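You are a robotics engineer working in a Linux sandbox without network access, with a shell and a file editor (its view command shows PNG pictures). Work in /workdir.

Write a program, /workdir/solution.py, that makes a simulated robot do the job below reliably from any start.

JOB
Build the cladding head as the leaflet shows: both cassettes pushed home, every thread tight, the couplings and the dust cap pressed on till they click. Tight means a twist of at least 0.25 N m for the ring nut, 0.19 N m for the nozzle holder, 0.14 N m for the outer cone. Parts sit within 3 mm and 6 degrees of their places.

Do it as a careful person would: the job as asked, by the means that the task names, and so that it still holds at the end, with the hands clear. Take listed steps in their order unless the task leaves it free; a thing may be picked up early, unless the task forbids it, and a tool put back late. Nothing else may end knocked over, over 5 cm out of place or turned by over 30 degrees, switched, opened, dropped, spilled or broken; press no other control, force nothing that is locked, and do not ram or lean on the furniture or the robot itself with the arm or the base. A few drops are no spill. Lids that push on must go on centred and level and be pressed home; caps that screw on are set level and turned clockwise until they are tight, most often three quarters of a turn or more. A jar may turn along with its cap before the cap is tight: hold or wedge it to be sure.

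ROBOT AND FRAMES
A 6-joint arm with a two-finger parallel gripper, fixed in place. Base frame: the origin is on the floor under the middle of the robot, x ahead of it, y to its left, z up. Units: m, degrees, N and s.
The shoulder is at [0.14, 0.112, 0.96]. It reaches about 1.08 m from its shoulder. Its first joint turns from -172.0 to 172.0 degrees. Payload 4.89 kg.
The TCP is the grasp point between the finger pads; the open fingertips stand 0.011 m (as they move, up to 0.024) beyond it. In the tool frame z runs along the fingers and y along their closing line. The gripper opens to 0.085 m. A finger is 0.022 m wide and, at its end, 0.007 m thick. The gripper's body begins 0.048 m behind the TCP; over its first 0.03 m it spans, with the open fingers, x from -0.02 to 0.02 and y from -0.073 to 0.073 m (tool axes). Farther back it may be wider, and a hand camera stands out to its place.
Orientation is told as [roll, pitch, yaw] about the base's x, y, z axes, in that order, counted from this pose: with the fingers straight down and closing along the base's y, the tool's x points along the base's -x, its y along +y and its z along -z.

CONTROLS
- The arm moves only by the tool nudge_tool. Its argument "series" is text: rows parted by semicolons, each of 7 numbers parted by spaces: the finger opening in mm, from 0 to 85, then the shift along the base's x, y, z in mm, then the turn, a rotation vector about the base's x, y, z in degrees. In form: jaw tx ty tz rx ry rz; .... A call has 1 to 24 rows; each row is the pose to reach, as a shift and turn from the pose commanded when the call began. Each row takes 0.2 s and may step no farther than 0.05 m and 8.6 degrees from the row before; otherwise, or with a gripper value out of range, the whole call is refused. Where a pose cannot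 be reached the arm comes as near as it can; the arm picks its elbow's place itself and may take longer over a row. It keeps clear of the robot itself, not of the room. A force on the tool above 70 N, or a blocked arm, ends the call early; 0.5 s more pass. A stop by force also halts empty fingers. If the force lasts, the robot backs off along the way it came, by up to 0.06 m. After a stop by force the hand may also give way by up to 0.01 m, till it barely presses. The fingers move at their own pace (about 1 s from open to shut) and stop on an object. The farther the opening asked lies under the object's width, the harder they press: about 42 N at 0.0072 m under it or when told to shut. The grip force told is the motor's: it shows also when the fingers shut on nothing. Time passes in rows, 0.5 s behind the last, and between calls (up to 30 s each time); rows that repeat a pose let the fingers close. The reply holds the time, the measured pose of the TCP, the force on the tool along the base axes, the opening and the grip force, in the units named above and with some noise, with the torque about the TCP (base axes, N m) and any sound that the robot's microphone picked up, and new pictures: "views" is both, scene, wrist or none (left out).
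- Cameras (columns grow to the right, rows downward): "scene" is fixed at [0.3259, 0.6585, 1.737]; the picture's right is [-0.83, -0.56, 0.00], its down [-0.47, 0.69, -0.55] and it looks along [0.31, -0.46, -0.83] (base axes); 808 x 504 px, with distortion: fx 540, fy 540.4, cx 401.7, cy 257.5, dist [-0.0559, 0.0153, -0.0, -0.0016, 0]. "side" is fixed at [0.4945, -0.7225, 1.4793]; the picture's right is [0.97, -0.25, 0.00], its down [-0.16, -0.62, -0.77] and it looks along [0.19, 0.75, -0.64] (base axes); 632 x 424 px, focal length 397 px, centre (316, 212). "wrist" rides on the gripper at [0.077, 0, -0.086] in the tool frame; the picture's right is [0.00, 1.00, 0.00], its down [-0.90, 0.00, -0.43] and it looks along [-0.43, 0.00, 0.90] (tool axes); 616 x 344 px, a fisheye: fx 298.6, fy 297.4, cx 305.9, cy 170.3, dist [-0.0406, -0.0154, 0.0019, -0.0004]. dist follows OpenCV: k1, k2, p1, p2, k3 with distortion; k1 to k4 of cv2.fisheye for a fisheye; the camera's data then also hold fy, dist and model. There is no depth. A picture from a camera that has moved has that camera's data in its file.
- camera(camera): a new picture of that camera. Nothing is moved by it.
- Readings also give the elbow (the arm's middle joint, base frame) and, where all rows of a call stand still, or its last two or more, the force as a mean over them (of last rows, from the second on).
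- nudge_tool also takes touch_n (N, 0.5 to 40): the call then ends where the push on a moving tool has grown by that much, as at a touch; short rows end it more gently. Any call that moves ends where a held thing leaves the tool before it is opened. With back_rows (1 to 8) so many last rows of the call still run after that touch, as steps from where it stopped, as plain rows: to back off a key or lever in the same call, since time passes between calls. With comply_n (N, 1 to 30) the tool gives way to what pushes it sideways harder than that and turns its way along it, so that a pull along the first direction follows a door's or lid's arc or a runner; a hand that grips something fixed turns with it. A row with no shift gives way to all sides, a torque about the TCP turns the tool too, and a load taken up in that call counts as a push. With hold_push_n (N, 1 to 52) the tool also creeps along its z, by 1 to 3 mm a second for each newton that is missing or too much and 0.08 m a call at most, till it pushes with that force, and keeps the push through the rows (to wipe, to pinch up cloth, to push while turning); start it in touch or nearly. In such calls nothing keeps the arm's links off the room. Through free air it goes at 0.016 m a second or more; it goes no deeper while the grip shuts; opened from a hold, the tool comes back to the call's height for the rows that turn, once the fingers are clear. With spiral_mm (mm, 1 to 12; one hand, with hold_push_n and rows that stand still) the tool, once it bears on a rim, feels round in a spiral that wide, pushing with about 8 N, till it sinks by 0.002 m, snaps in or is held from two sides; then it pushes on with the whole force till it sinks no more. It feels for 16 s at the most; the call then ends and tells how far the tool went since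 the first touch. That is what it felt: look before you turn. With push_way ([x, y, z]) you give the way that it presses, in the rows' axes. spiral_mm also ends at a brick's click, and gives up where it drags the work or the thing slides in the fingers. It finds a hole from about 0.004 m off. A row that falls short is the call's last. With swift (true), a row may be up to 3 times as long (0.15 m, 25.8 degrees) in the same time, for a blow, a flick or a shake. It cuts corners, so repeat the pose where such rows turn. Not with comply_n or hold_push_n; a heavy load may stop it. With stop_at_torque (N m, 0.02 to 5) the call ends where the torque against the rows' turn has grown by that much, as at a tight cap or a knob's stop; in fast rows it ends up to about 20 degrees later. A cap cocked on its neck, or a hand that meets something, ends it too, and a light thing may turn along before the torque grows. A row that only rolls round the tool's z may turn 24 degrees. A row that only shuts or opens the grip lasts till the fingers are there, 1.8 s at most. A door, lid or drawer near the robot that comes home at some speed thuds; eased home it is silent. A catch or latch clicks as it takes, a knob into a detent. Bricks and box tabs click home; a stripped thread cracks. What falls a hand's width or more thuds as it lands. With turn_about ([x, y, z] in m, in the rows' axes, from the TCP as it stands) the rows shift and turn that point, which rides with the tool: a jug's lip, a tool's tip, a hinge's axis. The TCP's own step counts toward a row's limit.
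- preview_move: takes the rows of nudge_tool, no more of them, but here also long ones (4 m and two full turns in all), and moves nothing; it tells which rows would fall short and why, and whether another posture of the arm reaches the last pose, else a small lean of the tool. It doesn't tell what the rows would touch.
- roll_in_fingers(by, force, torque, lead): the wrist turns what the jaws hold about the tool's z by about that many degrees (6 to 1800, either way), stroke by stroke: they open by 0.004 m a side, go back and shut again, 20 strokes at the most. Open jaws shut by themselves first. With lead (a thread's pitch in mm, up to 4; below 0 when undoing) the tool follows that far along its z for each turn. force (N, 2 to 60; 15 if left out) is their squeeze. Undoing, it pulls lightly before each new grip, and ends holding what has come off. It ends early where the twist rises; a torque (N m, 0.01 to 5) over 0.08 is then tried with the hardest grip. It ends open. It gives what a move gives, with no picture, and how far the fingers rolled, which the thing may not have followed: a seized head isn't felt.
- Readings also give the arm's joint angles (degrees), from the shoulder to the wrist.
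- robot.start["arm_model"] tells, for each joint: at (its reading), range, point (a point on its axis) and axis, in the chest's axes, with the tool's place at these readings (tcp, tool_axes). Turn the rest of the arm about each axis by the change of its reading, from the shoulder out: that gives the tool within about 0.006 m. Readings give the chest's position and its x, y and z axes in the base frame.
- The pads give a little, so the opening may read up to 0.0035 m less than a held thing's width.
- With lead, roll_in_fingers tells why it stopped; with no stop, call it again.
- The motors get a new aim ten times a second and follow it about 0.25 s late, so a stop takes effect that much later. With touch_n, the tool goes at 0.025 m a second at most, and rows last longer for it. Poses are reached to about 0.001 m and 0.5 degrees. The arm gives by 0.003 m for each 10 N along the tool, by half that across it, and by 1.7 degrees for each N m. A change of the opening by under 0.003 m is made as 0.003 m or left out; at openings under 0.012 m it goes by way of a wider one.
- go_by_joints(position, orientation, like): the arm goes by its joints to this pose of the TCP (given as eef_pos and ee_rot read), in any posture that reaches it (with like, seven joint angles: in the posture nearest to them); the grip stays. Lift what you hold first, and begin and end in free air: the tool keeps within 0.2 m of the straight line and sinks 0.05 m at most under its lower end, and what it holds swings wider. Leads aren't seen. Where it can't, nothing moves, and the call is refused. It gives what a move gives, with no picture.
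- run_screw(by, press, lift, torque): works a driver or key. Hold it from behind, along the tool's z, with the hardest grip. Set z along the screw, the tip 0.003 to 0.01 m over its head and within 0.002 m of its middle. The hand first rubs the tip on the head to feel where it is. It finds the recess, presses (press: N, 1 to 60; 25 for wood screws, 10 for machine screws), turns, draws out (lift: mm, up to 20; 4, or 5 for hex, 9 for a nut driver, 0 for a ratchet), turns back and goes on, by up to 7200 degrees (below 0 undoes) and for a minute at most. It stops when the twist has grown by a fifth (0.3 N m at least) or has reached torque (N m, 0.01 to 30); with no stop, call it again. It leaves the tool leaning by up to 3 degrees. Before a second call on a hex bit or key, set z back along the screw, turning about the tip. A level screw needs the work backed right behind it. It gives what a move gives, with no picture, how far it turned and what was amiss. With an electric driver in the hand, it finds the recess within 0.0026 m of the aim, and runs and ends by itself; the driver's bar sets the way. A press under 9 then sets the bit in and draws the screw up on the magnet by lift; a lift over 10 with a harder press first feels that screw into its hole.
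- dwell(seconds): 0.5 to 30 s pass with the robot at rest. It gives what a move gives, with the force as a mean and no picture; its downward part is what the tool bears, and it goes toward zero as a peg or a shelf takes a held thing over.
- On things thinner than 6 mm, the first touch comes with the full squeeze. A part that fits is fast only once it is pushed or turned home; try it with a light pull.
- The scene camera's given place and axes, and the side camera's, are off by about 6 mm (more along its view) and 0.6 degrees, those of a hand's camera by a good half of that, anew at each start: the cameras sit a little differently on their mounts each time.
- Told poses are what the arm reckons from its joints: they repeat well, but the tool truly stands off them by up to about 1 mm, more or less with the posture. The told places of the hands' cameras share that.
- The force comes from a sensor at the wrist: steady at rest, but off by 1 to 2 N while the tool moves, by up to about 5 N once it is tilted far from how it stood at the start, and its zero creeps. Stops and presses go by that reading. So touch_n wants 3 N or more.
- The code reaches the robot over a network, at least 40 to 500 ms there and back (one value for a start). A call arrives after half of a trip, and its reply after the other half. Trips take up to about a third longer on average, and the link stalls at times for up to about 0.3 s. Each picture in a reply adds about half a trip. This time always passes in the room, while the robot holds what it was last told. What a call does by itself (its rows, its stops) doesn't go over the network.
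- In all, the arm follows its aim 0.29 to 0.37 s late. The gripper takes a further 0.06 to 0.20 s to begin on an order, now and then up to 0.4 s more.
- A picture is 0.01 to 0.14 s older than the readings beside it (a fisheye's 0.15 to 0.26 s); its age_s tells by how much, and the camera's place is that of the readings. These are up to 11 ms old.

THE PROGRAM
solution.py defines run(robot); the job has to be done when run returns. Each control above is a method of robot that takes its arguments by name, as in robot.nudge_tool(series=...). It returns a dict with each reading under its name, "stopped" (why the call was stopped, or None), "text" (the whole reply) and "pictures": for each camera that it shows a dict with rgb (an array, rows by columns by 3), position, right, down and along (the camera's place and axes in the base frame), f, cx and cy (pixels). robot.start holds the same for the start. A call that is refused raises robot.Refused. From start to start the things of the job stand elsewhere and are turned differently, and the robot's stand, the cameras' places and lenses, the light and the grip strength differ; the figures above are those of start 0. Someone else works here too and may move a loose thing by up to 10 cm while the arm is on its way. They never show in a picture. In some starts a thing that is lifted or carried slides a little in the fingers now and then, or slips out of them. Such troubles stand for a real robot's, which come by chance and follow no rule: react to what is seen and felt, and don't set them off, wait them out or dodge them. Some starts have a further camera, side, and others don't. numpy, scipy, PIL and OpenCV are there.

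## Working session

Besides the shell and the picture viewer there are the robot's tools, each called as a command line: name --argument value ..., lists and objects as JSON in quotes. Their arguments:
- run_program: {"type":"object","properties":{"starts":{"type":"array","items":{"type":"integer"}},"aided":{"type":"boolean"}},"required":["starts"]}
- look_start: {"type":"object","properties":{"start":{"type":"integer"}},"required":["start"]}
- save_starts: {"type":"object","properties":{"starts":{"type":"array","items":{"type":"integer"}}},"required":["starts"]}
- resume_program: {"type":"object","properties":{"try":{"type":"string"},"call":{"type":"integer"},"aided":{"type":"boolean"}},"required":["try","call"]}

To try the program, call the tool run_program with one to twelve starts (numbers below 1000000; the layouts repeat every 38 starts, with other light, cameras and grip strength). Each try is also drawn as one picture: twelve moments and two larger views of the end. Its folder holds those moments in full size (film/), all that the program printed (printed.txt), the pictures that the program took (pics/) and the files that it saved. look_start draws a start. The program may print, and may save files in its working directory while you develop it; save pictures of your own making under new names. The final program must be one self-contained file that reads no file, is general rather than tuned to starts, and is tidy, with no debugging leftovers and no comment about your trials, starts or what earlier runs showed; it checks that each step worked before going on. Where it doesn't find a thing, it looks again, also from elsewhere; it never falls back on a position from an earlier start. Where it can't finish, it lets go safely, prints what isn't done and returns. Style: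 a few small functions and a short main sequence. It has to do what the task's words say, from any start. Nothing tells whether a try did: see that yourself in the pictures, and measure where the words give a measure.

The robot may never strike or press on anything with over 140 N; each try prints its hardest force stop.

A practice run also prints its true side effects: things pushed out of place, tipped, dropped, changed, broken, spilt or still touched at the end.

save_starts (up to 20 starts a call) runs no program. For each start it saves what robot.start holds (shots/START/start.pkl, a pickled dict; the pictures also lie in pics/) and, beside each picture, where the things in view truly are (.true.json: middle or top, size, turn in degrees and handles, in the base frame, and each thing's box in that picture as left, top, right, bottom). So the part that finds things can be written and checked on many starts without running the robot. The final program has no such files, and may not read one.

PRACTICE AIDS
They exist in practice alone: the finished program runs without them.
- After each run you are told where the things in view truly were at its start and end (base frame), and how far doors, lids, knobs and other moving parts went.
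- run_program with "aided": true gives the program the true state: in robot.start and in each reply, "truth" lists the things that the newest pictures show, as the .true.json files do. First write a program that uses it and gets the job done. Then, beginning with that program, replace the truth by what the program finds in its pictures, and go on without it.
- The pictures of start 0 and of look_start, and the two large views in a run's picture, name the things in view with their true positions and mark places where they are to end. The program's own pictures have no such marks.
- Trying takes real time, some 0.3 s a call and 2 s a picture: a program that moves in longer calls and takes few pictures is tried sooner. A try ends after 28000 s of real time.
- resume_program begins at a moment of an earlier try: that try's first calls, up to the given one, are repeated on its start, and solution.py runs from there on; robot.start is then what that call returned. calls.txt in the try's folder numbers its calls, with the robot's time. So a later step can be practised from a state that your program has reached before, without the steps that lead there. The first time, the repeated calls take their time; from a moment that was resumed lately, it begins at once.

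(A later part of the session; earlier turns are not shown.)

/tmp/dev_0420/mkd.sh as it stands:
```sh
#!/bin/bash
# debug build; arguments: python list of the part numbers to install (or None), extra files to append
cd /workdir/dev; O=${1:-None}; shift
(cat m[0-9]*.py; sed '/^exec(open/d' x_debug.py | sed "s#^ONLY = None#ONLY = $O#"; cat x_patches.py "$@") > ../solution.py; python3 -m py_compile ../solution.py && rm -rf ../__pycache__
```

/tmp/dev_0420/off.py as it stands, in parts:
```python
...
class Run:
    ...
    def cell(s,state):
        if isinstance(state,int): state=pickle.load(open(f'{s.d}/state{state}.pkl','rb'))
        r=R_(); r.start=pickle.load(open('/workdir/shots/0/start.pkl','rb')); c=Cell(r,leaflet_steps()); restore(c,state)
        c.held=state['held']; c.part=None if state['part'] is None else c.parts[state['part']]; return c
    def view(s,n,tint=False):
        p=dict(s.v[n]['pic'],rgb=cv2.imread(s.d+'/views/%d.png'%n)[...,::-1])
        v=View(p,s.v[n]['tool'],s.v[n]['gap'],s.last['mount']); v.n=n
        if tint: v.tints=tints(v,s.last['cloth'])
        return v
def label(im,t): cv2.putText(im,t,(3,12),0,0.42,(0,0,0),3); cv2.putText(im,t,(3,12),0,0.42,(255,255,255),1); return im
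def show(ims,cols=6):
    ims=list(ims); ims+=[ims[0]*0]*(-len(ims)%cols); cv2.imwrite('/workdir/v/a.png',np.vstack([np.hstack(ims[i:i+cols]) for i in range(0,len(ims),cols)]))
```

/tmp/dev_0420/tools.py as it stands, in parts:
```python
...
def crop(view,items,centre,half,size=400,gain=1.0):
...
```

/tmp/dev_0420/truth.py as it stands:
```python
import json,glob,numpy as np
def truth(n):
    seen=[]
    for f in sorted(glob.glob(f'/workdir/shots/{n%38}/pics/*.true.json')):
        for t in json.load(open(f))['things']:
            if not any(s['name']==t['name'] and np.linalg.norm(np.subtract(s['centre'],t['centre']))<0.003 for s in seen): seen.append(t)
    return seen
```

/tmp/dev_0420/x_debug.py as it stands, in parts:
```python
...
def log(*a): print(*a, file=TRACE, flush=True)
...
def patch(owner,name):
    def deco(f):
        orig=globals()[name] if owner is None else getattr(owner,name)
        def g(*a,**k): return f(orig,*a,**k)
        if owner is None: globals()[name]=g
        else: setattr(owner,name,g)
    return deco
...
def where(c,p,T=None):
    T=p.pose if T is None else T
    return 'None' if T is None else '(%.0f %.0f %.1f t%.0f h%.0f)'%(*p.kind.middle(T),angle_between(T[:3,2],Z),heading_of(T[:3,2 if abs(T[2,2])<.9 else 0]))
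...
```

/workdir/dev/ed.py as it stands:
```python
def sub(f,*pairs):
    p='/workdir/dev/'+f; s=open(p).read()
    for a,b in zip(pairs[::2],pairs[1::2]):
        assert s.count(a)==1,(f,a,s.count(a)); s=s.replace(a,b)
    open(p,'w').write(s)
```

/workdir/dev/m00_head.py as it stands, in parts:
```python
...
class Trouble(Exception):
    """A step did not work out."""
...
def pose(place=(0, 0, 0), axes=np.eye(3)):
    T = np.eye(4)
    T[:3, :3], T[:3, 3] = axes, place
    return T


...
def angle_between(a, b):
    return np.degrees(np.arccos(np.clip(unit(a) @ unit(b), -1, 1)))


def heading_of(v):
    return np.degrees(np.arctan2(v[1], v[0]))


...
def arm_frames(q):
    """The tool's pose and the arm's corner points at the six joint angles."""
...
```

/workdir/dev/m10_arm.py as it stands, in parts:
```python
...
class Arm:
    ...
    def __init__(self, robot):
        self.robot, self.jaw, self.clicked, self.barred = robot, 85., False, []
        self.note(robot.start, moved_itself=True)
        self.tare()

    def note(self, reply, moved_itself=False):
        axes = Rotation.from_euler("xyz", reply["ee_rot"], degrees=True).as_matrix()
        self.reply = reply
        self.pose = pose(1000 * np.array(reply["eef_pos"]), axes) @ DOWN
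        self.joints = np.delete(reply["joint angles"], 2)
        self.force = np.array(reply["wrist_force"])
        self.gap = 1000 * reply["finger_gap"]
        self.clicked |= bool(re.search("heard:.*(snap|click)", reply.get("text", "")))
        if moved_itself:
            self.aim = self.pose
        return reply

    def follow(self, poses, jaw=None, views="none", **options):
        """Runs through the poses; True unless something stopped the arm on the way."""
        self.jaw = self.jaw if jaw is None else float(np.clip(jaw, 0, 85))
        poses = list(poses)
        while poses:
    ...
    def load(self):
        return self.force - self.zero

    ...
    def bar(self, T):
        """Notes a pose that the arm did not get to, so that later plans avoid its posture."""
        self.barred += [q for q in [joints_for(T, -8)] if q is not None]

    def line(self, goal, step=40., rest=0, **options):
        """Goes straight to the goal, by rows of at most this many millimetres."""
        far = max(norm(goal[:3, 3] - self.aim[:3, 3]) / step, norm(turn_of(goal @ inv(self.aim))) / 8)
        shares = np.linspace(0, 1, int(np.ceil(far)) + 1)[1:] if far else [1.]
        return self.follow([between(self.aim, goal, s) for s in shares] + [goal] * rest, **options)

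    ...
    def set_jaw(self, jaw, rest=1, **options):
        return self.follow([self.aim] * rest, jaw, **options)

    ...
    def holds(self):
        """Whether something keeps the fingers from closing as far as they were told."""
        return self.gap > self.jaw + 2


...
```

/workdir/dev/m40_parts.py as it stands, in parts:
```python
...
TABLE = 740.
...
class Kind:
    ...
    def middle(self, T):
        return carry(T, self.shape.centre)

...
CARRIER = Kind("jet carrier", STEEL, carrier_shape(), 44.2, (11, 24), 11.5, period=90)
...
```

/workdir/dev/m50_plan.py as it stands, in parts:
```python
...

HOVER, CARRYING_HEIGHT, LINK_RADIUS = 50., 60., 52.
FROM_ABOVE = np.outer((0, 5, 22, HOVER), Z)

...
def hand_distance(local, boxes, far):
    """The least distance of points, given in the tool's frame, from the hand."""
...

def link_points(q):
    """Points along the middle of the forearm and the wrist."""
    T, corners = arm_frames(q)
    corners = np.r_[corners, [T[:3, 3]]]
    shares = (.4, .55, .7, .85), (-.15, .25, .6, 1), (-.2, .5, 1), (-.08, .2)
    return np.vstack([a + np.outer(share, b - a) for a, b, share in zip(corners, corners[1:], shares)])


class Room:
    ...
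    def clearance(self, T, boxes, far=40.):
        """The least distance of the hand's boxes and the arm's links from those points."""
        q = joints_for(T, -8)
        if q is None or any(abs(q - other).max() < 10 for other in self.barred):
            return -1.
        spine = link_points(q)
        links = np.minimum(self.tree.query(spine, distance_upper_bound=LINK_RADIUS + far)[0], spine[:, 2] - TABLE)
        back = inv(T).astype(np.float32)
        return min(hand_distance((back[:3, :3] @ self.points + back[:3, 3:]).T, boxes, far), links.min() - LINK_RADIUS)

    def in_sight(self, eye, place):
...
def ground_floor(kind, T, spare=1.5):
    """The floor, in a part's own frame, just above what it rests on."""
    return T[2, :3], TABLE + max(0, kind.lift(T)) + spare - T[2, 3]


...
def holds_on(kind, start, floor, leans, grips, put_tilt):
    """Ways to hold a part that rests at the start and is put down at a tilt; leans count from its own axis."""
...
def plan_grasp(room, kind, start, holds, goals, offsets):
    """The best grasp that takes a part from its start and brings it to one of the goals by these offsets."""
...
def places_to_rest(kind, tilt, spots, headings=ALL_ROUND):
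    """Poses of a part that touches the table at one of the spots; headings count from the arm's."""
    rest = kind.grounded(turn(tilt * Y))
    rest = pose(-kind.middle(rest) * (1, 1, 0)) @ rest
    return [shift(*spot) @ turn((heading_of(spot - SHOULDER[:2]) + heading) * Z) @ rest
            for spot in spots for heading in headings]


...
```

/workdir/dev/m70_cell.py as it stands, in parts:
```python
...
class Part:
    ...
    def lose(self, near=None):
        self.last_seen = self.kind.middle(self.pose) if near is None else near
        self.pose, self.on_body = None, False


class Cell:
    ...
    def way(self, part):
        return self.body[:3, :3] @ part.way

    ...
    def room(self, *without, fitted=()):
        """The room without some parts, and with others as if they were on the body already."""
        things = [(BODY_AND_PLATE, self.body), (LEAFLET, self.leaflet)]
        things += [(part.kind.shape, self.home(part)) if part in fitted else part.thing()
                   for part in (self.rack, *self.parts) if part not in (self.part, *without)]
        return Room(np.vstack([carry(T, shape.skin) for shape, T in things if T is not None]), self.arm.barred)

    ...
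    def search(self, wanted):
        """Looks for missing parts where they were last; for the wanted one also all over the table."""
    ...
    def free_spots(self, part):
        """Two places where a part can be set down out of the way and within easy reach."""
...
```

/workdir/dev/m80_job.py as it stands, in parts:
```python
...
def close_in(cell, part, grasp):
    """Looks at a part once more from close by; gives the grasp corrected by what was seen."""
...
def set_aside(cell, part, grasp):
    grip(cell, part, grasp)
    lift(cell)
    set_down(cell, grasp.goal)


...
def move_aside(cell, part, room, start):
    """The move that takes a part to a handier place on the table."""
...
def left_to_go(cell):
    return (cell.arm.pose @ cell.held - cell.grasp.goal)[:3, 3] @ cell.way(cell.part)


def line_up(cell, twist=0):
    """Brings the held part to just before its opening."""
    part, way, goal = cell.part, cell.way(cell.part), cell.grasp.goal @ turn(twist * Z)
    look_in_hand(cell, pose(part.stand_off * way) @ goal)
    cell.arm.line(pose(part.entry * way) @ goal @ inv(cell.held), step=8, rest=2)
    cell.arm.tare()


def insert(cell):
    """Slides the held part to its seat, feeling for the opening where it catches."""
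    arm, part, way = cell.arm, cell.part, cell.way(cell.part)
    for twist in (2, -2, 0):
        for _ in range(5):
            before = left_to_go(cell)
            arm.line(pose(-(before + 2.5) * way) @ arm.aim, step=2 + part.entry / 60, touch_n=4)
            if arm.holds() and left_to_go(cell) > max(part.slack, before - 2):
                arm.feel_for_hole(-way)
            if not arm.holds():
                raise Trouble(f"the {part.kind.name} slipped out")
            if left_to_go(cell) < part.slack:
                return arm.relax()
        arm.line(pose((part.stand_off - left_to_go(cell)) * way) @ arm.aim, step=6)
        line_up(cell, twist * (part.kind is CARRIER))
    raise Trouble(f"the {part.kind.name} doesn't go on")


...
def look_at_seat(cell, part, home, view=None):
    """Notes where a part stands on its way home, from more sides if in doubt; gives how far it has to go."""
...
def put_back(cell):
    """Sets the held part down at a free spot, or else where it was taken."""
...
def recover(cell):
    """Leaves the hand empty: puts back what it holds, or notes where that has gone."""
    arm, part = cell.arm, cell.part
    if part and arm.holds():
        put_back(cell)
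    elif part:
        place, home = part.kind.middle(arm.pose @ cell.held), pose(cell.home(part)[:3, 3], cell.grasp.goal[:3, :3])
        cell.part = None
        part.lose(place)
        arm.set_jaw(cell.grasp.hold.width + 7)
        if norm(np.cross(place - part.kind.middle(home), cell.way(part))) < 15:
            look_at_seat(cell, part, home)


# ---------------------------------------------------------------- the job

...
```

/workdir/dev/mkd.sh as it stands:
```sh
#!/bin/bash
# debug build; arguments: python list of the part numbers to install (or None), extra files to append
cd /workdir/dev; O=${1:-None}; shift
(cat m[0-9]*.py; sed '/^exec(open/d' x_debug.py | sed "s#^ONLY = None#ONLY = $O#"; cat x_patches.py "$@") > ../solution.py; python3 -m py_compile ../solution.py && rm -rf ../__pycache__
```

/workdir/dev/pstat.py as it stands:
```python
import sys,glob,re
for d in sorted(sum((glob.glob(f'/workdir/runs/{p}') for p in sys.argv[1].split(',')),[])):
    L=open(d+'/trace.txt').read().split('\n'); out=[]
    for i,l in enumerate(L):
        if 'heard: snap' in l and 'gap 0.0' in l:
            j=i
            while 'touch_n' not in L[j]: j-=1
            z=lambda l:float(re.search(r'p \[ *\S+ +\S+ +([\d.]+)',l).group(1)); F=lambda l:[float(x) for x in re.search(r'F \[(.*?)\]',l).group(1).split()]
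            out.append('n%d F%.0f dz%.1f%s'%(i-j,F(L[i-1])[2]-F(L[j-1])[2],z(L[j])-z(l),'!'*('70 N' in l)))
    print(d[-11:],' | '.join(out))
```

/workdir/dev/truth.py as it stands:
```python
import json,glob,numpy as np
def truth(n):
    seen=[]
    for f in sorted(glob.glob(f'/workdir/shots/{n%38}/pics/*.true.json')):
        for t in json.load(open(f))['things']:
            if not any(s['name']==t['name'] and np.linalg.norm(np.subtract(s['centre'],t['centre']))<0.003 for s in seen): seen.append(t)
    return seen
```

```bash
cd /workdir/runs; show(){ awk -v a=$2 -v b=$3 '{ if (match($0,/\[[0-9]+\] (nudge|roll_)/)) { s=substr($0,RSTART+1); n=s+0 } if (n>=a && n<=b) print substr($0,1,200) }' $1/trace.txt; }; echo 3; show 025_start3 44 100 | grep -v "^       \["; echo 36; show 025_start36 200 222 | grep -v "^       \["; echo 5; show 025_start5 25 45 | grep -v "^       \["; cd ..; python3 dev/pstat.py '025*'
```

```text
3
  seated lens cassette 1.04 score 0.99
== 1 window cassette call 45 t 159
 PLAN 1.2s window cassette seat 0.68 0.68 5d 5d w 14 open 28 from (484 -482 747.5 t0 h146)
  confirm window cassette [-0.23  0.26 -0.  ] [ 0.    0.   -0.11] match 0.74 like 0.67
      ![53] nudge  p [ 503.4 -507.1  849.5] gap 0.0/0.00 g 31 F [0.7 0.2 0.1] stopped in row 4: the held thing left the tool; the commanded pose is now the measured one
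  TROUBLE Trouble('the window cassette slipped out')
  LOST window cassette recover
  STOCK of 3 views rack (138 -817 750.0 t0 h135)
  SEARCHED window cassette (481 -481 747.5 t0 h145)
 PLAN 1.1s window cassette seat 0.68 0.68 5d 5d w 14 open 28 from (481 -481 747.5 t0 h145)
  confirm window cassette [ 0.07  0.13 -0.  ] [-0.   -0.   -0.09] match 0.77 like 0.67
      ![65] nudge  p [ 494.3 -505.2  989.5] gap 0.0/0.00 g 30 F [1.  0.2 0. ] stopped in row 8: the held thing left the tool; the commanded pose is now the measured one
  TROUBLE Trouble('the window cassette slipped out')
  LOST window cassette recover
  STOCK of 3 views rack (138 -817 750.0 t0 h135)
  SEARCHED window cassette (535 -623 747.5 t0 h136)
 PLAN 1.7s window cassette SET_ASIDE (672 -120 747.5 t0 h64) 0.33 1.07 0d 0u w 14 open 28 from (535 -623 747.5 t0 h136)
  confirm window cassette [0.34 0.06 0.  ] [ 0.   -0.    0.18] match 0.94 like 0.73
  in hand [-0.3  -0.01  0.05 -0.08 -0.09 -0.21] match 0.94 
      ![79] nudge touch_n=3.5 p [ 656.8 -150.9  766.8] gap 14.0/0.00 g 41 F [0.6 0.6 0. ] stopped in row 10: touch
  confirm window cassette [-0.43 -0.09  0.  ] [-0.  -0.   0.2] match 0.98 like 0.77
 PLAN 1.2s window cassette seat 0.83 0.83 5d 5d w 14 open 28 from (671 -120 747.5 t0 h64)
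  confirm window cassette [ 0.03 -0.18  0.  ] [ 0.   -0.   -0.09] match 0.74 like 0.73
      ![89] nudge  p [ 505.5 -366.4  834.2] gap 0.0/0.00 g 32 F [0.4 0.6 0. ] stopped in row 12: the held thing left the tool; the commanded pose is now the measured one
  TROUBLE Trouble('the window cassette slipped out')
  LOST window cassette recover
  STOCK of 3 views rack (138 -817 750.0 t0 h135)
  SEARCHED window cassette (581 -313 747.5 t0 h24)
 PLAN 1.1s window cassette seat 0.20 0.20 5d 5d w 14 open 28 from (581 -313 747.5 t0 h24)
  confirm window cassette [ 0.35 -0.33  0.  ] [ 0.   -0.   -0.11] match 0.73 like 0.73
36
  STOCK of 3 views rack (723 -60 750.0 t0 h1)
  SEARCHED cooling jacket None
  STOCK of 11 views rack (723 -60 750.0 t0 h1)
  SEARCHED cooling jacket (883 578 751.0 t0 h-0)
 PLAN 1.3s cooling jacket seat 0.46 0.46 35d 35d w 56 open 70 from (883 578 751.0 t0 h-0)
  confirm cooling jacket [ 0.11  0.08 -0.  ] [-0. -0. -0.] match 0.74 like 0.77
  in hand [-0.81  0.26  0.27  0.    0.23 -0.02] match 0.87 
   left 96.0 [-0.31  0.42 95.97  0.16 -0.09 -0.19]
5
  STOCK of 3 views rack (825 -80 750.0 t0 h0)
  SEARCHED cooling jacket None
 PLAN 0.7s lens cassette seat 0.65 0.65 10d 10d w 14 open 28 from (768 435 747.5 t0 h156)
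  confirm lens cassette NO [-0.  0.  0.] match 0.05 like -0.00
  LOST lens cassette close_in
  TROUBLE Changed('the lens cassette is not where it was')
  STOCK of 3 views rack (825 -80 750.0 t0 h0)
  SEARCHED lens cassette (796 484 747.5 t0 h153)
  SEARCHED cooling jacket (695 250 751.0 t0 h-1)
 PLAN 0.2s cooling jacket SET_ASIDE (635 465 751.0 t0 h-141) 1.25 1.25 0d 0u w 56 open 70 from (695 250 751.0 t0 h-1)
  confirm cooling jacket [-0.02  0.12 -0.  ] [ 0. -0. -0.] match 0.91 like 0.87
  in hand [-0.6  -0.02  0.94  0.03 -2.28  0.01] match 0.92 
      ![42] nudge touch_n=3.5 p [635.3 465.6 762.4] gap 55.7/0.00 g 27 F [-0.7  0.1  0.3] stopped in row 10: touch
  confirm cooling jacket [ 0.3   0.04 -0.  ] [ 0. -0.  0.] match 0.93 like 0.87
 PLAN 0.2s lens cassette seat -0.89 -0.89 5d 5d w 14 open 28 from (796 484 747.5 t0 h153)
  confirm lens cassette [-0.26  0.34  0.  ] [-0.   -0.    0.04] match 0.84 like 0.73
/025_start2 n7 F16 dz5.2 | n8 F21 dz5.4 | n8 F20 dz5.1
/025_start3 n7 F16 dz5.4 | n7 F16 dz5.2 | n8 F19 dz5.0
025_start30 n9 F20 dz5.2 | n9 F22 dz5.1 | n9 F21 dz4.9
025_start36 n9 F21 dz5.4 | n8 F17 dz5.3 | n8 F18 dz5.2
025_start37 n10 F22 dz5.1 | n9 F18 dz5.4 | n9 F21 dz4.9
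/025_start5 n9 F18 dz5.4 | n10 F22 dz5.4 | n8 F16 dz5.3
```

```bash
cd /workdir/dev; cat > /tmp/e.py <<'E'
exec(open('/workdir/dev/ed.py').read())
sub('m50_plan.py','''HOVER, CARRYING_HEIGHT, LINK_RADIUS = 50., 60., 52.
''','''HOVER, CARRYING_HEIGHT = 50., 60.
''','''def link_points(q):
    """Points along the middle of the forearm and the wrist."""
    T, corners = arm_frames(q)
    corners = np.r_[corners, [T[:3, 3]]]
    shares = (.4, .55, .7, .85), (-.15, .25, .6, 1), (-.2, .5, 1), (-.08, .2)
    return np.vstack([a + np.outer(share, b - a) for a, b, share in zip(corners, corners[1:], shares)])
''','''def link_balls(q):
    """The middles and radii of balls that hold the forearm and the wrist."""
    T, corners = arm_frames(q)
    corners = np.r_[corners, [T[:3, 3]]]
    shares = (.4, .55, .7, .85, .95, 1.03), (.25, .6, 1), (-.2, .5, 1), (-.08, .2)
    middles = np.vstack([a + np.outer(share, b - a) for a, b, share in zip(corners, corners[1:], shares)])
    return middles, np.where(np.arange(len(middles)) < len(shares[0]), 70, 54)
''','''        spine = link_points(q)
        links = np.minimum(self.tree.query(spine, distance_upper_bound=LINK_RADIUS + far)[0], spine[:, 2] - TABLE)
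        back = inv(T).astype(np.float32)
        return min(hand_distance((back[:3, :3] @ self.points + back[:3, 3:]).T, boxes, far), links.min() - LINK_RADIUS)
''','''        middles, radii = link_balls(q)
        links = np.minimum(self.tree.query(middles, distance_upper_bound=radii[0] + far)[0], middles[:, 2] - TABLE)
        back = inv(T).astype(np.float32)
        return min(hand_distance((back[:3, :3] @ self.points + back[:3, 3:]).T, boxes, far), *(links - radii))
''')
sub('m10_arm.py','''        self.robot, self.jaw, self.clicked, self.barred = robot, 85., False, []
''','''        self.robot, self.jaw, self.clicked, self.leaning, self.barred = robot, 85., False, False, []
''','''        self.gap = 1000 * reply["finger_gap"]
''','''        self.gap, self.squeeze = 1000 * reply["finger_gap"], reply["finger_force"]
''','''            self.aim = self.pose
        return reply
''','''            self.aim = self.pose
        was_leaning, self.leaning = self.leaning, "leant on" in reply.get("text", "")
        if self.leaning and not was_leaning:
            self.bar(self.pose)
            raise Trouble("the arm has met something")
        return reply
''','''        return self.gap > self.jaw + 2
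''','''        return self.gap > self.jaw + 2 and self.squeeze > 7
''')
sub('m80_job.py','''        arm.line(pose((part.stand_off - left_to_go(cell)) * way) @ arm.aim, step=6)
        line_up(cell, twist * (part.kind is CARRIER))
''','''        draw_off(cell)
        line_up(cell, twist * (part.kind is CARRIER))
''','''def insert(cell):''','''def at_its_place(cell):
    """Whether the held part is somewhere on the last straight of its way home."""
    part = cell.part
    off = (cell.arm.pose @ cell.held - cell.home(part))[:3, 3]
    return norm(np.cross(off, cell.way(part))) < 15 and -5 < off @ cell.way(part) < part.stand_off + 30


def draw_off(cell):
    cell.arm.line(pose(max(0, cell.part.stand_off - left_to_go(cell)) * cell.way(cell.part)) @ cell.arm.aim, step=6)


def insert(cell):''','''    if part and arm.holds():
        put_back(cell)
    elif part:
        place, home = part.kind.middle(arm.pose @ cell.held), pose(cell.home(part)[:3, 3], cell.grasp.goal[:3, :3])
        cell.part = None
        part.lose(place)
        arm.set_jaw(cell.grasp.hold.width + 7)
        if norm(np.cross(place - part.kind.middle(home), cell.way(part))) < 15:
            look_at_seat(cell, part, home)
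''','''    if part and arm.holds():
        if at_its_place(cell):
            draw_off(cell)
        put_back(cell)
    elif part:
        over_seat, home = at_its_place(cell), pose(cell.home(part)[:3, 3], cell.grasp.goal[:3, :3])
        cell.part = None
        part.lose(part.kind.middle(arm.pose @ cell.held))
        arm.set_jaw(cell.grasp.hold.width + 7)
        if over_seat:
            look_at_seat(cell, part, home)
''')
E
python3 /tmp/e.py; cd /workdir; cat dev/ed.py; (OMP_NUM_THREADS=1 python3 dev/sim.py 37 1 2 3 4 5 6 7 8 9 10 11 12 13 14 15 16 17 18 > /tmp/s1.txt 2>&1 &  OMP_NUM_THREADS=1 python3 dev/sim.py 19 20 21 22 23 24 25 26 27 28 29 30 31 32 33 34 35 36 0 > /tmp/s2.txt 2>&1; wait); cat /tmp/s1.txt /tmp/s2.txt
```

```text
def sub(f,*pairs):
    p='/workdir/dev/'+f; s=open(p).read()
    for a,b in zip(pairs[::2],pairs[1::2]):
        assert s.count(a)==1,(f,a,s.count(a)); s=s.replace(a,b)
    open(p,'w').write(s)
37 24s STAGE red 1.0 10d/10d | STAGE blue 1.1 0d/0d | gas -1.4 45d/45d | STAGE outer 1.1 0d/0u | STAGE outer -0.6 50d/60u
1 9s STAGE outer 1.0 0u/0d | STAGE outer 1.1 0u/0u | STAGE outer -0.6 50d/60u
2 8s STAGE jet 1.2 0d/0d
3 8s STAGE jet 1.2 0d/0d | blue -0.9 20u/70d | STAGE nozzle 1.2 10u/10u
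4 13s STAGE lens 0.3 20d/20d | coolin -0.6 35u/35u | STAGE outer -0.8 50d/60u
5 9s STAGE coolin 1.2 0d/0d
6 25s STAGE lens 0.2 20d/20d | STAGE red -1.5 20d/10d | STAGE outer -0.7 50d/60u
7 10s STAGE nozzle 1.2 5u/5u
8 8s 
9 9s STAGE blue 1.2 10d/10d | STAGE green 0.7 10u/10u
10 10s STAGE window 0.7 0d/0d | STAGE nut 1.1 10u/10u
11 10s STAGE lens 0.3 20d/20d | STAGE red 0.6 10d/10d
12 9s lens -0.8 25d/25d
13 10s STAGE lens 0.8 0u/0u | STAGE red 1.1 0d/0d | STAGE blue 0.5 0d/0d
14 8s STAGE blue 1.1 0u/0d | insula -0.8 40u/40u | STAGE outer -0.6 50d/60u
15 10s STAGE inner -0.1 35d/59u | STAGE outer -0.8 50d/60u
16 11s STAGE coolin 0.7 10d/20d
17 8s STAGE window 0.7 0d/0d | STAGE green 0.1 30d/30d
18 8s STAGE blue 1.2 0u/0u | STAGE carrie 0.5 35d/35d
19 7s STAGE lens 0.6 5u/5d | STAGE green 0.3 0d/0d
20 9s STAGE lens -0.2 25d/25d | STAGE window 0.7 0u/0u | STAGE nut 0.9 25u/25u
21 8s STAGE nut 1.2 0d/0d | STAGE blue 0.6 0u/0u
22 8s blue -0.7 25u/65d | STAGE nut 0.8 15u/15u | STAGE outer -0.8 50d/60u
23 19s lens -0.9 5d/5d | STAGE red 1.1 0u/0d | STAGE coolin 1.1 10d/10d | STAGE outer -0.8 50d/60u
24 16s STAGE lens 1.1 0u/0u | STAGE coolin 1.2 0d/0d
25 9s STAGE red 1.2 0u/0u | STAGE green 0.6 0u/0u
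26 10s STAGE lens 1.0 0u/0u | STAGE nozzle 1.2 0d/0d | STAGE green 1.1 0d/0d
27 11s STAGE red 1.2 0u/0u
28 11s STAGE lens 0.7 5d/5d | STAGE red 1.1 0d/0d | STAGE inner 0.8 1d/1d | STAGE inner -0.1 45d/49u
29 9s STAGE jet 1.2 0d/0d | blue -0.8 20d/70u | green -0.8 25d/65u
30 8s STAGE coolin 1.2 0u/0u | STAGE blue -0.3 25d/25d | STAGE green 0.4 15u/15u | STAGE outer 0.4 45d/53u | jet -0.6 20d/56u
31 9s STAGE coolin 1.2 0d/0d | STAGE green 0.8 30u/30u
32 10s STAGE jet 1.2 0d/0d | STAGE red 1.1 0d/0d | STAGE blue 1.1 5d/5d
33 9s green -0.9 20u/70d
34 8s STAGE red 1.1 5u/5u | STAGE green 1.1 0d/0d
35 8s STAGE window 1.1 0u/0u | blue -0.7 25u/65d
36 7s STAGE blue 0.6 5d/5d | STAGE green 1.1 16u/0u
0 16s STAGE lens 1.1 0u/0u | STAGE blue 0.6 0d/0d | STAGE nut 1.2 0d/0d
```

```bash
cd /workdir/dev; cat > /tmp/e.py <<'E'
exec(open('/workdir/dev/ed.py').read())
sub('m80_job.py','''def at_its_place(cell):
    """Whether the held part is somewhere on the last straight of its way home."""
    part = cell.part
    off = (cell.arm.pose @ cell.held - cell.home(part))[:3, 3]
    return norm(np.cross(off, cell.way(part))) < 15 and -5 < off @ cell.way(part) < part.stand_off + 30


def draw_off(cell):
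    cell.arm.line(pose(max(0, cell.part.stand_off - left_to_go(cell)) * cell.way(cell.part)) @ cell.arm.aim, step=6)
''','''def off_seat(cell):
    return (cell.arm.pose @ cell.held - cell.body @ cell.part.seat)[:3, 3]


def before_seat(cell):
    """Whether the held part is somewhere on the last straight of its way home."""
    way = cell.way(cell.part)
    return norm(np.cross(off_seat(cell), way)) < 15 and off_seat(cell) @ way > -15


def draw_off(cell):
    way = cell.way(cell.part)
    cell.arm.line(pose(max(0, cell.part.stand_off - off_seat(cell) @ way) * way) @ cell.arm.aim, step=6)
''','if at_its_place(cell):','if before_seat(cell):','= at_its_place(cell),','= before_seat(cell),')
E
python3 /tmp/e.py; cat > x9.py <<'E'
def tip(cell, part, put_tilt):
    for _ in range(5):
        try:
            recover(cell); cell.search(part)
            kind=part.kind; room=cell.room(part)
            goals = places_to_rest(kind, put_tilt, cell.free_spots(part))
            holds = holds_on(kind, part.pose, ground_floor(kind, goals[0]), range(-60, 240, 5), kind.grips, put_tilt)
            grasp = plan_grasp(room, kind, part.pose, holds, goals, FROM_ABOVE)
            log('TIP',kind.name,put_tilt,grasp and grasp.score)
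            if grasp is None:
                g=move_aside(cell,part,room,part.pose); set_aside(cell, part, close_in(cell, part, g.grasp)); continue
            set_aside(cell, part, close_in(cell, part, grasp)); log('TIPPED',where(cell,part)); part.moves=0
            return
        except Trouble as e: log('tip trouble',e)
@patch(None,'install')
def _(orig,c,part):
    if not part.fitted:
        plan=TIPS[int(round(c.body[0,3]/25))%len(TIPS)] if isinstance(TIPS,list) else TIPS
        for t in plan.get(c.parts.index(part),()): tip(c,part,t)
        if c.parts.index(part) in plan and part.pose is not None: part.lose()
    orig(c,part)
E
echo 'TIPS={0:(115,),1:(115,),11:(90,),18:(90,)}' > /tmp/tips1.py; echo 'TIPS={0:(115,),2:(180,),11:(90,180),18:(90,180)}' > /tmp/tips2.py
./mkd.sh None x9.py /tmp/tips1.py; grep "^== 11" ../runs/025_start{37,30}/trace.txt
```

```text
../runs/025_start37/trace.txt:== 11 nozzle holder call 245 t 812
../runs/025_start30/trace.txt:== 11 nozzle holder call 284 t 991
```

```bash
cd /workdir/dev; echo 'TIPS=[{0:(115,),1:(115,),11:(90,),18:(90,)},{1:(115,),2:(180,),11:(90,180),18:(90,180)}]' > /tmp/tips1.py; ./mkd.sh None x9.py /tmp/tips1.py; python3 - <<'E'
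import pickle
b=pickle.load(open('/workdir/dev/bodies.pkl','rb'))
print({n:(round((x[0] if isinstance(x,tuple) else x)[0,3]/25)%2) for n,x in (b.items() if isinstance(b,dict) else enumerate(b))})
E
```

```text
{0: 1, 1: 0, 2: 0, 3: 1, 4: 1, 5: 1, 6: 1, 7: 1, 8: 1, 9: 1, 10: 1, 11: 1, 12: 0, 13: 1, 14: 1, 15: 1, 16: 0, 17: 1, 18: 1, 19: 1, 20: 1, 21: 1, 22: 1, 23: 1, 24: 1, 25: 1, 26: 1, 27: 1, 28: 0, 29: 1, 30: 1, 31: 1, 32: 1, 33: 0, 34: 1, 35: 1, 36: 1, 37: 1}
```

run_program --starts '[12,16,7,9]'

```text
start 12: the program ran to its end; ended at 2016 s after 633 calls; force stops 0; side effects: none; picture: runs/026_start12/film.png
truly, at the start (base frame, m): lens cassette middle [0.486, 0.568, 0.747], turned -134.0 degrees; window cassette middle [0.59, 0.171, 0.747], turned -90.0 degrees; insulator ring middle [0.577, 0.458, 0.745], turned -117.0 degrees; cooling jacket middle [0.773, 0.437, 0.751], turned 113.0 degrees; spacer ring middle [0.688, 0.441, 0.745], turned -63.0 degrees; jet carrier middle [0.716, 0.588, 0.755], turned -18.0 degrees; gas diffuser middle [0.656, 0.698, 0.745], turned -156.0 degrees; inner cone middle [0.568, -0.037, 0.758], turned 130.0 degrees; powder jet middle [0.785, 0.322, 0.764], turned 68.0 degrees; powder jet middle [0.557, 0.232, 0.764], turned 138.0 degrees; powder jet middle [0.864, -0.035, 0.764], turned 29.0 degrees; powder jet middle [0.526, -0.031, 0.764], turned 131.0 degrees; blue coupling middle [0.805, 0.192, 0.748], turned -122.0 degrees; red coupling middle [0.828, 0.099, 0.748], turned 95.0 degrees; green coupling middle [0.776, 0.123, 0.748], turned 38.0 degrees; ring nut middle [0.437, 0.151, 0.747], turned 161.0 degrees
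truly, at the end (base frame, m): lens cassette middle [0.652, 0.3, 0.765], turned -90.0 degrees; window cassette middle [0.652, 0.3, 0.789], turned -90.0 degrees; insulator ring middle [0.675, 0.3, 0.811], turned -139.0 degrees; cooling jacket middle [0.675, 0.3, 0.827], turned 24.0 degrees; spacer ring middle [0.675, 0.3, 0.843], turned -108.0 degrees; jet carrier middle [0.675, 0.3, 0.863], turned -90.0 degrees; gas diffuser middle [0.675, 0.3, 0.877], turned 153.0 degrees; powder jet middle [0.641, 0.334, 0.883], turned -171.0 degrees; powder jet middle [0.71, 0.265, 0.883], turned 92.0 degrees; powder jet middle [0.71, 0.335, 0.883], turned 89.0 degrees; powder jet middle [0.64, 0.265, 0.883], turned -170.0 degrees; blue coupling middle [0.655, 0.362, 0.813], turned 91.0 degrees; red coupling middle [0.695, 0.362, 0.813], turned 41.0 degrees; green coupling middle [0.676, 0.238, 0.813], turned -32.0 degrees; ring nut middle [0.675, 0.3, 0.889], turned 147.0 degrees; nozzle holder middle [0.675, 0.3, 0.912], turned 15.0 degrees
  trouble at 79: the window cassette did not come along
  trouble at 153: the red coupling did not click
  trouble at 247: the insulator ring slipped out
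  trouble at 310: the gas diffuser slipped out
  trouble at 332: the ring nut slipped out
  trouble at 406: the nozzle holder did not come along
The cladding head is built.
calls 633 clock 2016 real 860 cpu 101

start 16: the program ran to its end; ended at 1812 s after 571 calls; force stops 0; side effects: none; picture: runs/026_start16/film.png
truly, at the start (base frame, m): lens cassette middle [0.711, 0.406, 0.747], turned 116.0 degrees; window cassette middle [0.652, -0.029, 0.747], turned 102.0 degrees; insulator ring middle [0.651, 0.315, 0.745], turned 105.0 degrees; cooling jacket middle [0.927, 0.343, 0.751], turned -17.0 degrees; spacer ring middle [0.648, 0.774, 0.745], turned -156.0 degrees; jet carrier middle [0.841, 0.651, 0.755], turned 80.0 degrees; gas diffuser middle [0.866, 0.151, 0.745], turned -133.0 degrees; inner cone middle [0.629, 0.103, 0.758], turned -24.0 degrees; powder jet middle [0.66, 0.212, 0.764], turned 101.0 degrees; powder jet middle [0.746, 0.169, 0.764], turned 88.0 degrees; powder jet middle [0.667, 0.108, 0.764], turned -87.0 degrees; powder jet middle [0.909, 0.063, 0.764], turned 41.0 degrees; blue coupling middle [0.624, -0.136, 0.748], turned -93.0 degrees; red coupling middle [0.962, -0.002, 0.748], turned -13.0 degrees; green coupling middle [0.72, 0.27, 0.748], turned 41.0 degrees; ring nut middle [0.77, 0.527, 0.747], turned -19.0 degrees
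truly, at the end (base frame, m): lens cassette middle [0.802, 0.3, 0.765], turned -90.0 degrees; window cassette middle [0.801, 0.3, 0.789], turned -90.0 degrees; insulator ring middle [0.825, 0.3, 0.811], turned 30.0 degrees; cooling jacket middle [0.825, 0.3, 0.827], turned 87.0 degrees; spacer ring middle [0.825, 0.3, 0.843], turned 158.0 degrees; jet carrier middle [0.825, 0.3, 0.863], turned 90.0 degrees; gas diffuser middle [0.826, 0.3, 0.877], turned -103.0 degrees; inner cone middle [0.825, 0.3, 0.936], turned -29.0 degrees; powder jet middle [0.86, 0.334, 0.883], turned 131.0 degrees; powder jet middle [0.79, 0.265, 0.883], turned 133.0 degrees; powder jet middle [0.79, 0.335, 0.883], turned -132.0 degrees; powder jet middle [0.859, 0.265, 0.883], turned 27.0 degrees; blue coupling middle [0.805, 0.362, 0.813], turned 102.0 degrees; red coupling middle [0.845, 0.362, 0.813], turned 110.0 degrees; green coupling middle [0.825, 0.238, 0.813], turned -52.0 degrees; ring nut middle [0.825, 0.3, 0.889], turned -56.0 degrees
The cladding head is built.
calls 571 clock 1812 real 766 cpu 93

start 7: the program ran to its end; ended at 1849 s after 537 calls; force stops 0; side effects: none; picture: runs/026_start7/film.png
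truly, at the start (base frame, m): lens cassette middle [0.621, 0.451, 0.747], turned -120.0 degrees; window cassette middle [0.565, 0.16, 0.747], turned -42.0 degrees; insulator ring middle [0.481, 0.306, 0.745], turned 46.0 degrees; cooling jacket middle [0.832, 0.326, 0.751], turned -155.0 degrees; spacer ring middle [0.594, 0.604, 0.745], turned -178.0 degrees; jet carrier middle [0.795, 0.537, 0.755], turned 101.0 degrees; gas diffuser middle [0.676, 0.582, 0.745], turned 120.0 degrees; inner cone middle [0.688, 0.077, 0.758], turned -123.0 degrees; powder jet middle [0.805, -0.13, 0.764], turned 160.0 degrees; powder jet middle [0.6, -0.297, 0.764], turned -62.0 degrees; powder jet middle [0.786, 0.005, 0.764], turned -86.0 degrees; powder jet middle [0.81, -0.058, 0.764], turned 128.0 degrees; blue coupling middle [0.615, -0.176, 0.748], turned 19.0 degrees; red coupling middle [0.728, -0.332, 0.748], turned -79.0 degrees; green coupling middle [0.538, -0.007, 0.748], turned 95.0 degrees; ring nut middle [0.57, 0.314, 0.747], turned 1.0 degrees
truly, at the end (base frame, m): lens cassette middle [0.702, 0.2, 0.765], turned -90.0 degrees; window cassette middle [0.702, 0.2, 0.789], turned -90.0 degrees; insulator ring middle [0.725, 0.2, 0.811], turned 31.0 degrees; cooling jacket middle [0.725, 0.2, 0.827], turned -95.0 degrees; spacer ring middle [0.725, 0.201, 0.843], turned 137.0 degrees; jet carrier middle [0.725, 0.2, 0.863], turned 90.0 degrees; gas diffuser middle [0.725, 0.2, 0.877], turned 91.0 degrees; inner cone middle [0.725, 0.2, 0.936], turned 161.0 degrees; powder jet middle [0.69, 0.235, 0.883], turned 129.0 degrees; powder jet middle [0.76, 0.235, 0.883], turned 27.0 degrees; powder jet middle [0.69, 0.165, 0.883], turned -27.0 degrees; powder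 jet middle [0.76, 0.166, 0.883], turned 97.0 degrees; blue coupling middle [0.705, 0.262, 0.813], turned 96.0 degrees; red coupling middle [0.745, 0.262, 0.813], turned 79.0 degrees; green coupling middle [0.725, 0.138, 0.813], turned -41.0 degrees; ring nut middle [0.725, 0.2, 0.889], turned -37.0 degrees
The cladding head is built.
calls 537 clock 1849 real 744 cpu 96

start 9: the program ran to its end; ended at 1734 s after 518 calls; force stops 0; side effects: none; picture: runs/026_start9/film.png
truly, at the start (base frame, m): lens cassette middle [0.539, 0.3, 0.747], turned -178.0 degrees; window cassette middle [0.505, 0.177, 0.747], turned -83.0 degrees; insulator ring middle [0.493, 0.427, 0.745], turned -34.0 degrees; cooling jacket middle [0.722, 0.399, 0.751], turned 103.0 degrees; spacer ring middle [0.528, 0.648, 0.745], turned 57.0 degrees; jet carrier middle [0.691, 0.568, 0.755], turned -73.0 degrees; gas diffuser middle [0.765, 0.118, 0.745], turned -123.0 degrees; inner cone middle [0.806, -0.091, 0.758], turned -78.0 degrees; powder jet middle [0.477, -0.013, 0.764], turned 112.0 degrees; powder jet middle [0.798, 0.06, 0.764], turned 105.0 degrees; powder jet middle [0.598, -0.201, 0.764], turned -89.0 degrees; powder jet middle [0.734, 0.022, 0.764], turned 124.0 degrees; blue coupling middle [0.594, 0.213, 0.748], turned -41.0 degrees; red coupling middle [0.468, -0.156, 0.748], turned 45.0 degrees; green coupling middle [0.627, -0.003, 0.748], turned -19.0 degrees; ring nut middle [0.794, 0.292, 0.747], turned -51.0 degrees
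truly, at the end (base frame, m): lens cassette middle [0.652, 0.2, 0.765], turned -90.0 degrees; window cassette middle [0.652, 0.2, 0.789], turned -90.0 degrees; insulator ring middle [0.675, 0.2, 0.811], turned -64.0 degrees; cooling jacket middle [0.675, 0.2, 0.827], turned 132.0 degrees; spacer ring middle [0.675, 0.2, 0.843], turned 12.0 degrees; jet carrier middle [0.675, 0.2, 0.863], turned -90.0 degrees; gas diffuser middle [0.675, 0.2, 0.877], turned -124.0 degrees; inner cone middle [0.675, 0.2, 0.936], turned -48.0 degrees; powder jet middle [0.71, 0.235, 0.883], turned 171.0 degrees; powder jet middle [0.641, 0.165, 0.883], turned 150.0 degrees; powder jet middle [0.71, 0.166, 0.883], turned -105.0 degrees; powder jet middle [0.64, 0.235, 0.883], turned 93.0 degrees; blue coupling middle [0.655, 0.262, 0.813], turned 57.0 degrees; red coupling middle [0.695, 0.262, 0.813], turned 175.0 degrees; green coupling middle [0.675, 0.138, 0.813], turned -29.0 degrees; ring nut middle [0.675, 0.2, 0.889], turned -73.0 degrees
The cladding head is built.
calls 518 clock 1734 real 715 cpu 81
```

```bash
cd /workdir/runs; for r in 026_start{12,16,7,9}; do echo "#### $r"; awk '/^== /{k=$2} (k==0||k==1||k==11||k==18||k==2||k==10||k==17) && /TIP|tip trouble|SEARCHED|PLAN|TROUBLE|confirm.*NO|seated dust/{print substr($0,1,150)}' $r/trace.txt | grep -v "jet\|nut"; done
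```

```text
#### 026_start12
 PLAN 3.6s nozzle holder SET_ASIDE (635 -235 754.0 t0 h158) 1.25 1.25 0u 0u w 34 open 48 from (547 307 754.0 t0 h0)
 PLAN 1.0s lens cassette seat 0.75 0.75 10d 10d w 14 open 28 from (486 568 747.5 t0 h-44)
TIP window cassette 115 -1.527353570204213
  confirm window cassette NO [-0.  0.  0.] match 0.16 like 0.51
TIPPED None
  SEARCHED window cassette (492 -300 747.5 t180 h116)
 PLAN 0.8s window cassette SET_ASIDE (485 590 781.6 t65 h54) -1.45 -0.95 60u 55d w 14 open 28 from (492 -300 747.5 t180 h116)
 PLAN 0.2s window cassette seat 0.93 0.93 5d 5d w 14 open 28 from (478 581 747.5 t0 h53)
  TROUBLE Trouble('the window cassette did not come along')
  SEARCHED window cassette (478 580 747.5 t0 h55)
 PLAN 0.2s window cassette seat 0.93 0.93 5d 5d w 14 open 28 from (478 580 747.5 t0 h55)
TIP red coupling 180 -0.6169312647930846
TIPPED (485 365 760.5 t180 h-139)
  SEARCHED red coupling (485 365 760.5 t180 h-180)
 PLAN 0.2s red coupling SET_ASIDE (485 365 747.9 t90 h-139) -0.40 0.62 30d 60u w 16 open 30 from (485 365 760.5 t180 h-180)
 PLAN 0.1s red coupling seat 0.10 0.10 40d 50u w 16 open 30 from (485 365 747.9 t90 h-139)
  TROUBLE Trouble('the red coupling did not click')
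  SEARCHED red coupling (700 362 813.9 t90 h-31)
 PLAN 0.2s red coupling seat -0.17 -0.17 50d 40u w 16 open 30 from (700 362 813.9 t90 h-31)
TIP nozzle holder 90 0.23583949507677146
TIPPED (637 -231 757.0 t90 h157)
TIP nozzle holder 180 0.2354695865127179
TIPPED (636 -236 754.0 t180 h-22)
  SEARCHED nozzle holder (636 -236 754.0 t180 h-179)
 PLAN 0.3s nozzle holder SET_ASIDE (635 -235 757.0 t90 h158) -0.26 0.74 45d 45u w 34 open 48 from (636 -236 754.0 t180 h-179)
 PLAN 0.2s nozzle holder SET_ASIDE (635 -235 754.0 t0 h158) 0.24 0.74 45d 45u w 34 open 48 from (636 -234 757.0 t90 h158)
  TROUBLE Changed('the nozzle holder lies differently')
 PLAN 0.2s nozzle holder SET_ASIDE (635 -235 754.0 t0 h-22) 0.01 0.51 45u 45d w 34 open 48 from (643 -237 757.0 t90 h-22)
  TROUBLE Trouble('the nozzle holder did not come along')
  SEARCHED nozzle holder (608 -211 757.0 t90 h-35)
 PLAN 0.2s nozzle holder SET_ASIDE (635 -235 754.0 t0 h-22) 0.01 0.51 45u 45d w 34 open 48 from (608 -211 757.0 t90 h-35)
 PLAN 0.1s nozzle holder seat 1.25 1.25 0u 0d w 34 open 48 from (634 -235 754.0 t0 h-22)
TIP dust cap 90 -0.5590353825393002
TIPPED (637 -235 749.8 t90 h157)
TIP dust cap 180 None
TIP dust cap 180 None
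TIP dust cap 180 None
TIP dust cap 180 None
TIP dust cap 180 None
  SEARCHED dust cap (635 -236 746.9 t0 h0)
 PLAN 0.1s dust cap seat 1.23 1.23 0d 0d w 20 open 34 from (635 -236 746.9 t0 h0)
#### 026_start16
 PLAN 5.7s lens cassette seat -1.03 -1.03 20u 20u w 14 open 21 from (711 405 747.5 t0 h-154)
TIP window cassette 115 -1.0996668427531577
  confirm window cassette NO [-0.  0. -0.] match 0.13 like 0.59
TIPPED None
  SEARCHED window cassette (598 552 747.5 t180 h46)
 PLAN 2.4s window cassette SET_ASIDE (685 -285 781.6 t65 h-145) -1.30 -0.80 50d 65u w 14 open 28 from (598 552 747.5 t180 h46)
 PLAN 0.1s window cassette seat 0.80 0.80 5d 5d w 14 open 28 from (695 -278 747.5 t0 h-144)
TIP red coupling 180 None
TIP red coupling 180 0.12212801982108965
TIPPED (635 465 760.5 t180 h39)
  SEARCHED red coupling (635 465 760.5 t180 h-180)
 PLAN 0.3s red coupling SET_ASIDE (660 -10 747.9 t90 h149) -0.48 0.62 30d 60u w 16 open 30 from (635 465 760.5 t180 h-180)
 PLAN 0.1s red coupling seat 0.02 0.02 45d 45u w 16 open 30 from (661 -9 747.9 t90 h150)
TIP nozzle holder 90 0.1492131940886679
TIPPED (634 418 757.0 t90 h-145)
TIP nozzle holder 180 -0.227817626640988
TIPPED (635 414 754.0 t180 h36)
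  SEARCHED nozzle holder (636 414 754.0 t180 h180)
 PLAN 0.3s nozzle holder SET_ASIDE (635 -35 757.0 t90 h176) -0.27 0.74 45d 45u w 34 open 48 from (636 414 754.0 t180 h180)
 PLAN 0.2s nozzle holder SET_ASIDE (635 -35 754.0 t0 h176) 0.24 0.74 45d 45u w 34 open 48 from (636 -34 757.0 t90 h176)
 PLAN 0.1s nozzle holder seat 1.25 1.25 0u 0d w 34 open 48 from (636 -35 754.0 t0 h176)
TIP dust cap 90 -0.6522079137797923
TIPPED (662 166 749.8 t90 h-165)
TIP dust cap 180 None
TIP dust cap 180 None
TIP dust cap 180 None
TIP dust cap 180 None
TIP dust cap 180 None
  SEARCHED dust cap (661 165 746.9 t0 h-0)
 PLAN 0.1s dust cap seat 1.23 1.23 0d 0d w 20 open 34 from (661 165 746.9 t0 h-0)
#### 026_start7
 PLAN 3.9s lens cassette seat 0.80 0.80 10d 10d w 14 open 28 from (621 451 747.5 t0 h-30)
TIP window cassette 115 -1.3715849593354361
  confirm window cassette NO [-0.  0. -0.] match 0.14 like 0.59
TIPPED None
  SEARCHED window cassette (646 405 747.5 t180 h34)
  SEARCHED insulator ring (481 306 745.0 t0 h-0)
 PLAN 2.5s window cassette SET_ASIDE (535 465 781.6 t65 h164) -1.30 -0.80 50d 65u w 14 open 28 from (646 405 747.5 t180 h34)
  confirm window cassette NO [0. 0. 0.] match 0.11 like 0.35
  SEARCHED window cassette (553 460 747.5 t0 h165)
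 PLAN 0.9s window cassette seat 0.75 0.75 5d 5d w 14 open 28 from (553 460 747.5 t0 h165)
TIP red coupling 180 0.11108617465539702
TIPPED (535 439 760.5 t180 h43)
  SEARCHED red coupling (535 439 760.5 t180 h180)
 PLAN 0.9s red coupling SET_ASIDE (535 440 747.9 t90 h-107) -0.43 0.62 30d 60u w 16 open 30 from (535 439 760.5 t180 h180)
 PLAN 0.8s red coupling seat 0.07 0.07 40d 50u w 16 open 30 from (535 441 747.9 t90 h-106)
TIP nozzle holder 90 0.23625270481389996
TIPPED (535 491 757.0 t90 h-134)
TIP nozzle holder 180 0.22343598885443386
TIPPED (536 491 754.0 t180 h46)
  SEARCHED nozzle holder (535 490 754.0 t180 h-180)
 PLAN 1.1s nozzle holder SET_ASIDE (560 365 757.0 t90 h-144) -0.26 0.74 45d 45u w 34 open 48 from (535 490 754.0 t180 h-180)
 PLAN 0.9s nozzle holder SET_ASIDE (560 365 754.0 t0 h-144) 0.24 0.74 45d 45u w 34 open 48 from (560 366 757.0 t90 h-144)
 PLAN 0.8s nozzle holder seat 1.25 1.25 0d 0u w 34 open 48 from (560 365 754.0 t0 h-144)
TIP dust cap 90 -0.6845322352654987
TIPPED (560 368 749.8 t90 h-143)
TIP dust cap 180 None
TIP dust cap 180 None
TIP dust cap 180 None
TIP dust cap 180 None
TIP dust cap 180 None
  SEARCHED dust cap (560 365 746.9 t0 h0)
 PLAN 0.1s dust cap seat 1.22 1.22 0d 0u w 20 open 34 from (560 365 746.9 t0 h0)
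#### 026_start9
 PLAN 0.5s blue coupling SET_ASIDE (610 -335 747.9 t90 h104) 1.16 1.16 10d 10d w 16 open 30 from (594 213 747.9 t90 h139)
 PLAN 1.1s lens cassette seat 0.71 0.71 10d 10d w 14 open 28 from (538 300 747.5 t0 h-88)
TIP window cassette 115 -1.983748779035446
  confirm window cassette NO [-0.  0. -0.] match 0.16 like 0.41
TIPPED None
  SEARCHED window cassette (752 -375 747.5 t180 h63)
 PLAN 1.0s window cassette SET_ASIDE (860 -235 781.6 t65 h-16) -1.55 -1.05 55u 60d w 14 open 28 from (752 -375 747.5 t180 h63)
  confirm window cassette NO [ 0.  0. -0.] match 0.16 like 0.50
  SEARCHED window cassette (842 -230 747.5 t0 h-17)
 PLAN 0.1s window cassette seat 0.93 0.93 5d 5d w 14 open 28 from (842 -230 747.5 t0 h-17)
TIP red coupling 180 0.08190335147660599
TIPPED (485 -160 760.5 t180 h-51)
  SEARCHED red coupling (485 -160 760.5 t180 h179)
 PLAN 0.2s red coupling SET_ASIDE (485 -160 747.9 t90 h129) -0.39 0.62 30d 60u w 16 open 30 from (485 -160 760.5 t180 h179)
  confirm red coupling NO [ 0.  0. -0.] match 0.10 like 0.15
  SEARCHED red coupling (493 -153 747.9 t90 h132)
 PLAN 0.1s red coupling seat 0.11 0.11 30d 60u w 16 open 30 from (493 -153 747.9 t90 h132)
TIP nozzle holder 90 0.23609060487506597
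TIPPED (491 521 757.0 t90 h50)
TIP nozzle holder 180 -0.04891263827724957
TIPPED (486 515 754.0 t0 h51)
  SEARCHED nozzle holder (485 515 754.0 t0 h0)
 PLAN 0.1s nozzle holder seat 1.25 1.25 0d 0d w 34 open 48 from (485 515 754.0 t0 h0)
TIP dust cap 90 -0.5587192862467023
TIPPED (486 517 749.8 t90 h-130)
TIP dust cap 180 None
TIP dust cap 180 None
TIP dust cap 180 None
TIP dust cap 180 None
TIP dust cap 180 None
  SEARCHED dust cap (486 516 746.9 t0 h0)
 PLAN 0.1s dust cap seat 1.22 1.22 0d 0d w 20 open 34 from (486 516 746.9 t0 h0)
```

```bash
cd /workdir; cat > /tmp/t.py <<'E'
exec(open('/workdir/dev/off.py').read())
ims=[]
for name in ('026_start12','026_start9','026_start16','026_start7'):
    r=Run(name); L=[]
    for e in r.events:
        if e['tag']=='confirm' and e['part']==int(sys.argv[1]):
            c=r.cell(e['state']); k=c.parts[e['part']].kind; S=e['T'] if e['seen'] is None else e['seen']; v=r.view(e['view'])
            if abs(S[2,2]-1)>.1 or len(sys.argv)>2: L.append(label(crop(v,[],k.middle(S),k.shape.radius*1.15+6,190,1.3),'%s %d t%.0f h%.0f'%(name[9:],e['view'],angle_between(S[:3,2],Z),heading_of(S[:3,2]))))
    ims+=L[:12]
show(ims,8)
E
OMP_NUM_THREADS=1 python3 /tmp/t.py 11
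```

```text
(no output)
```

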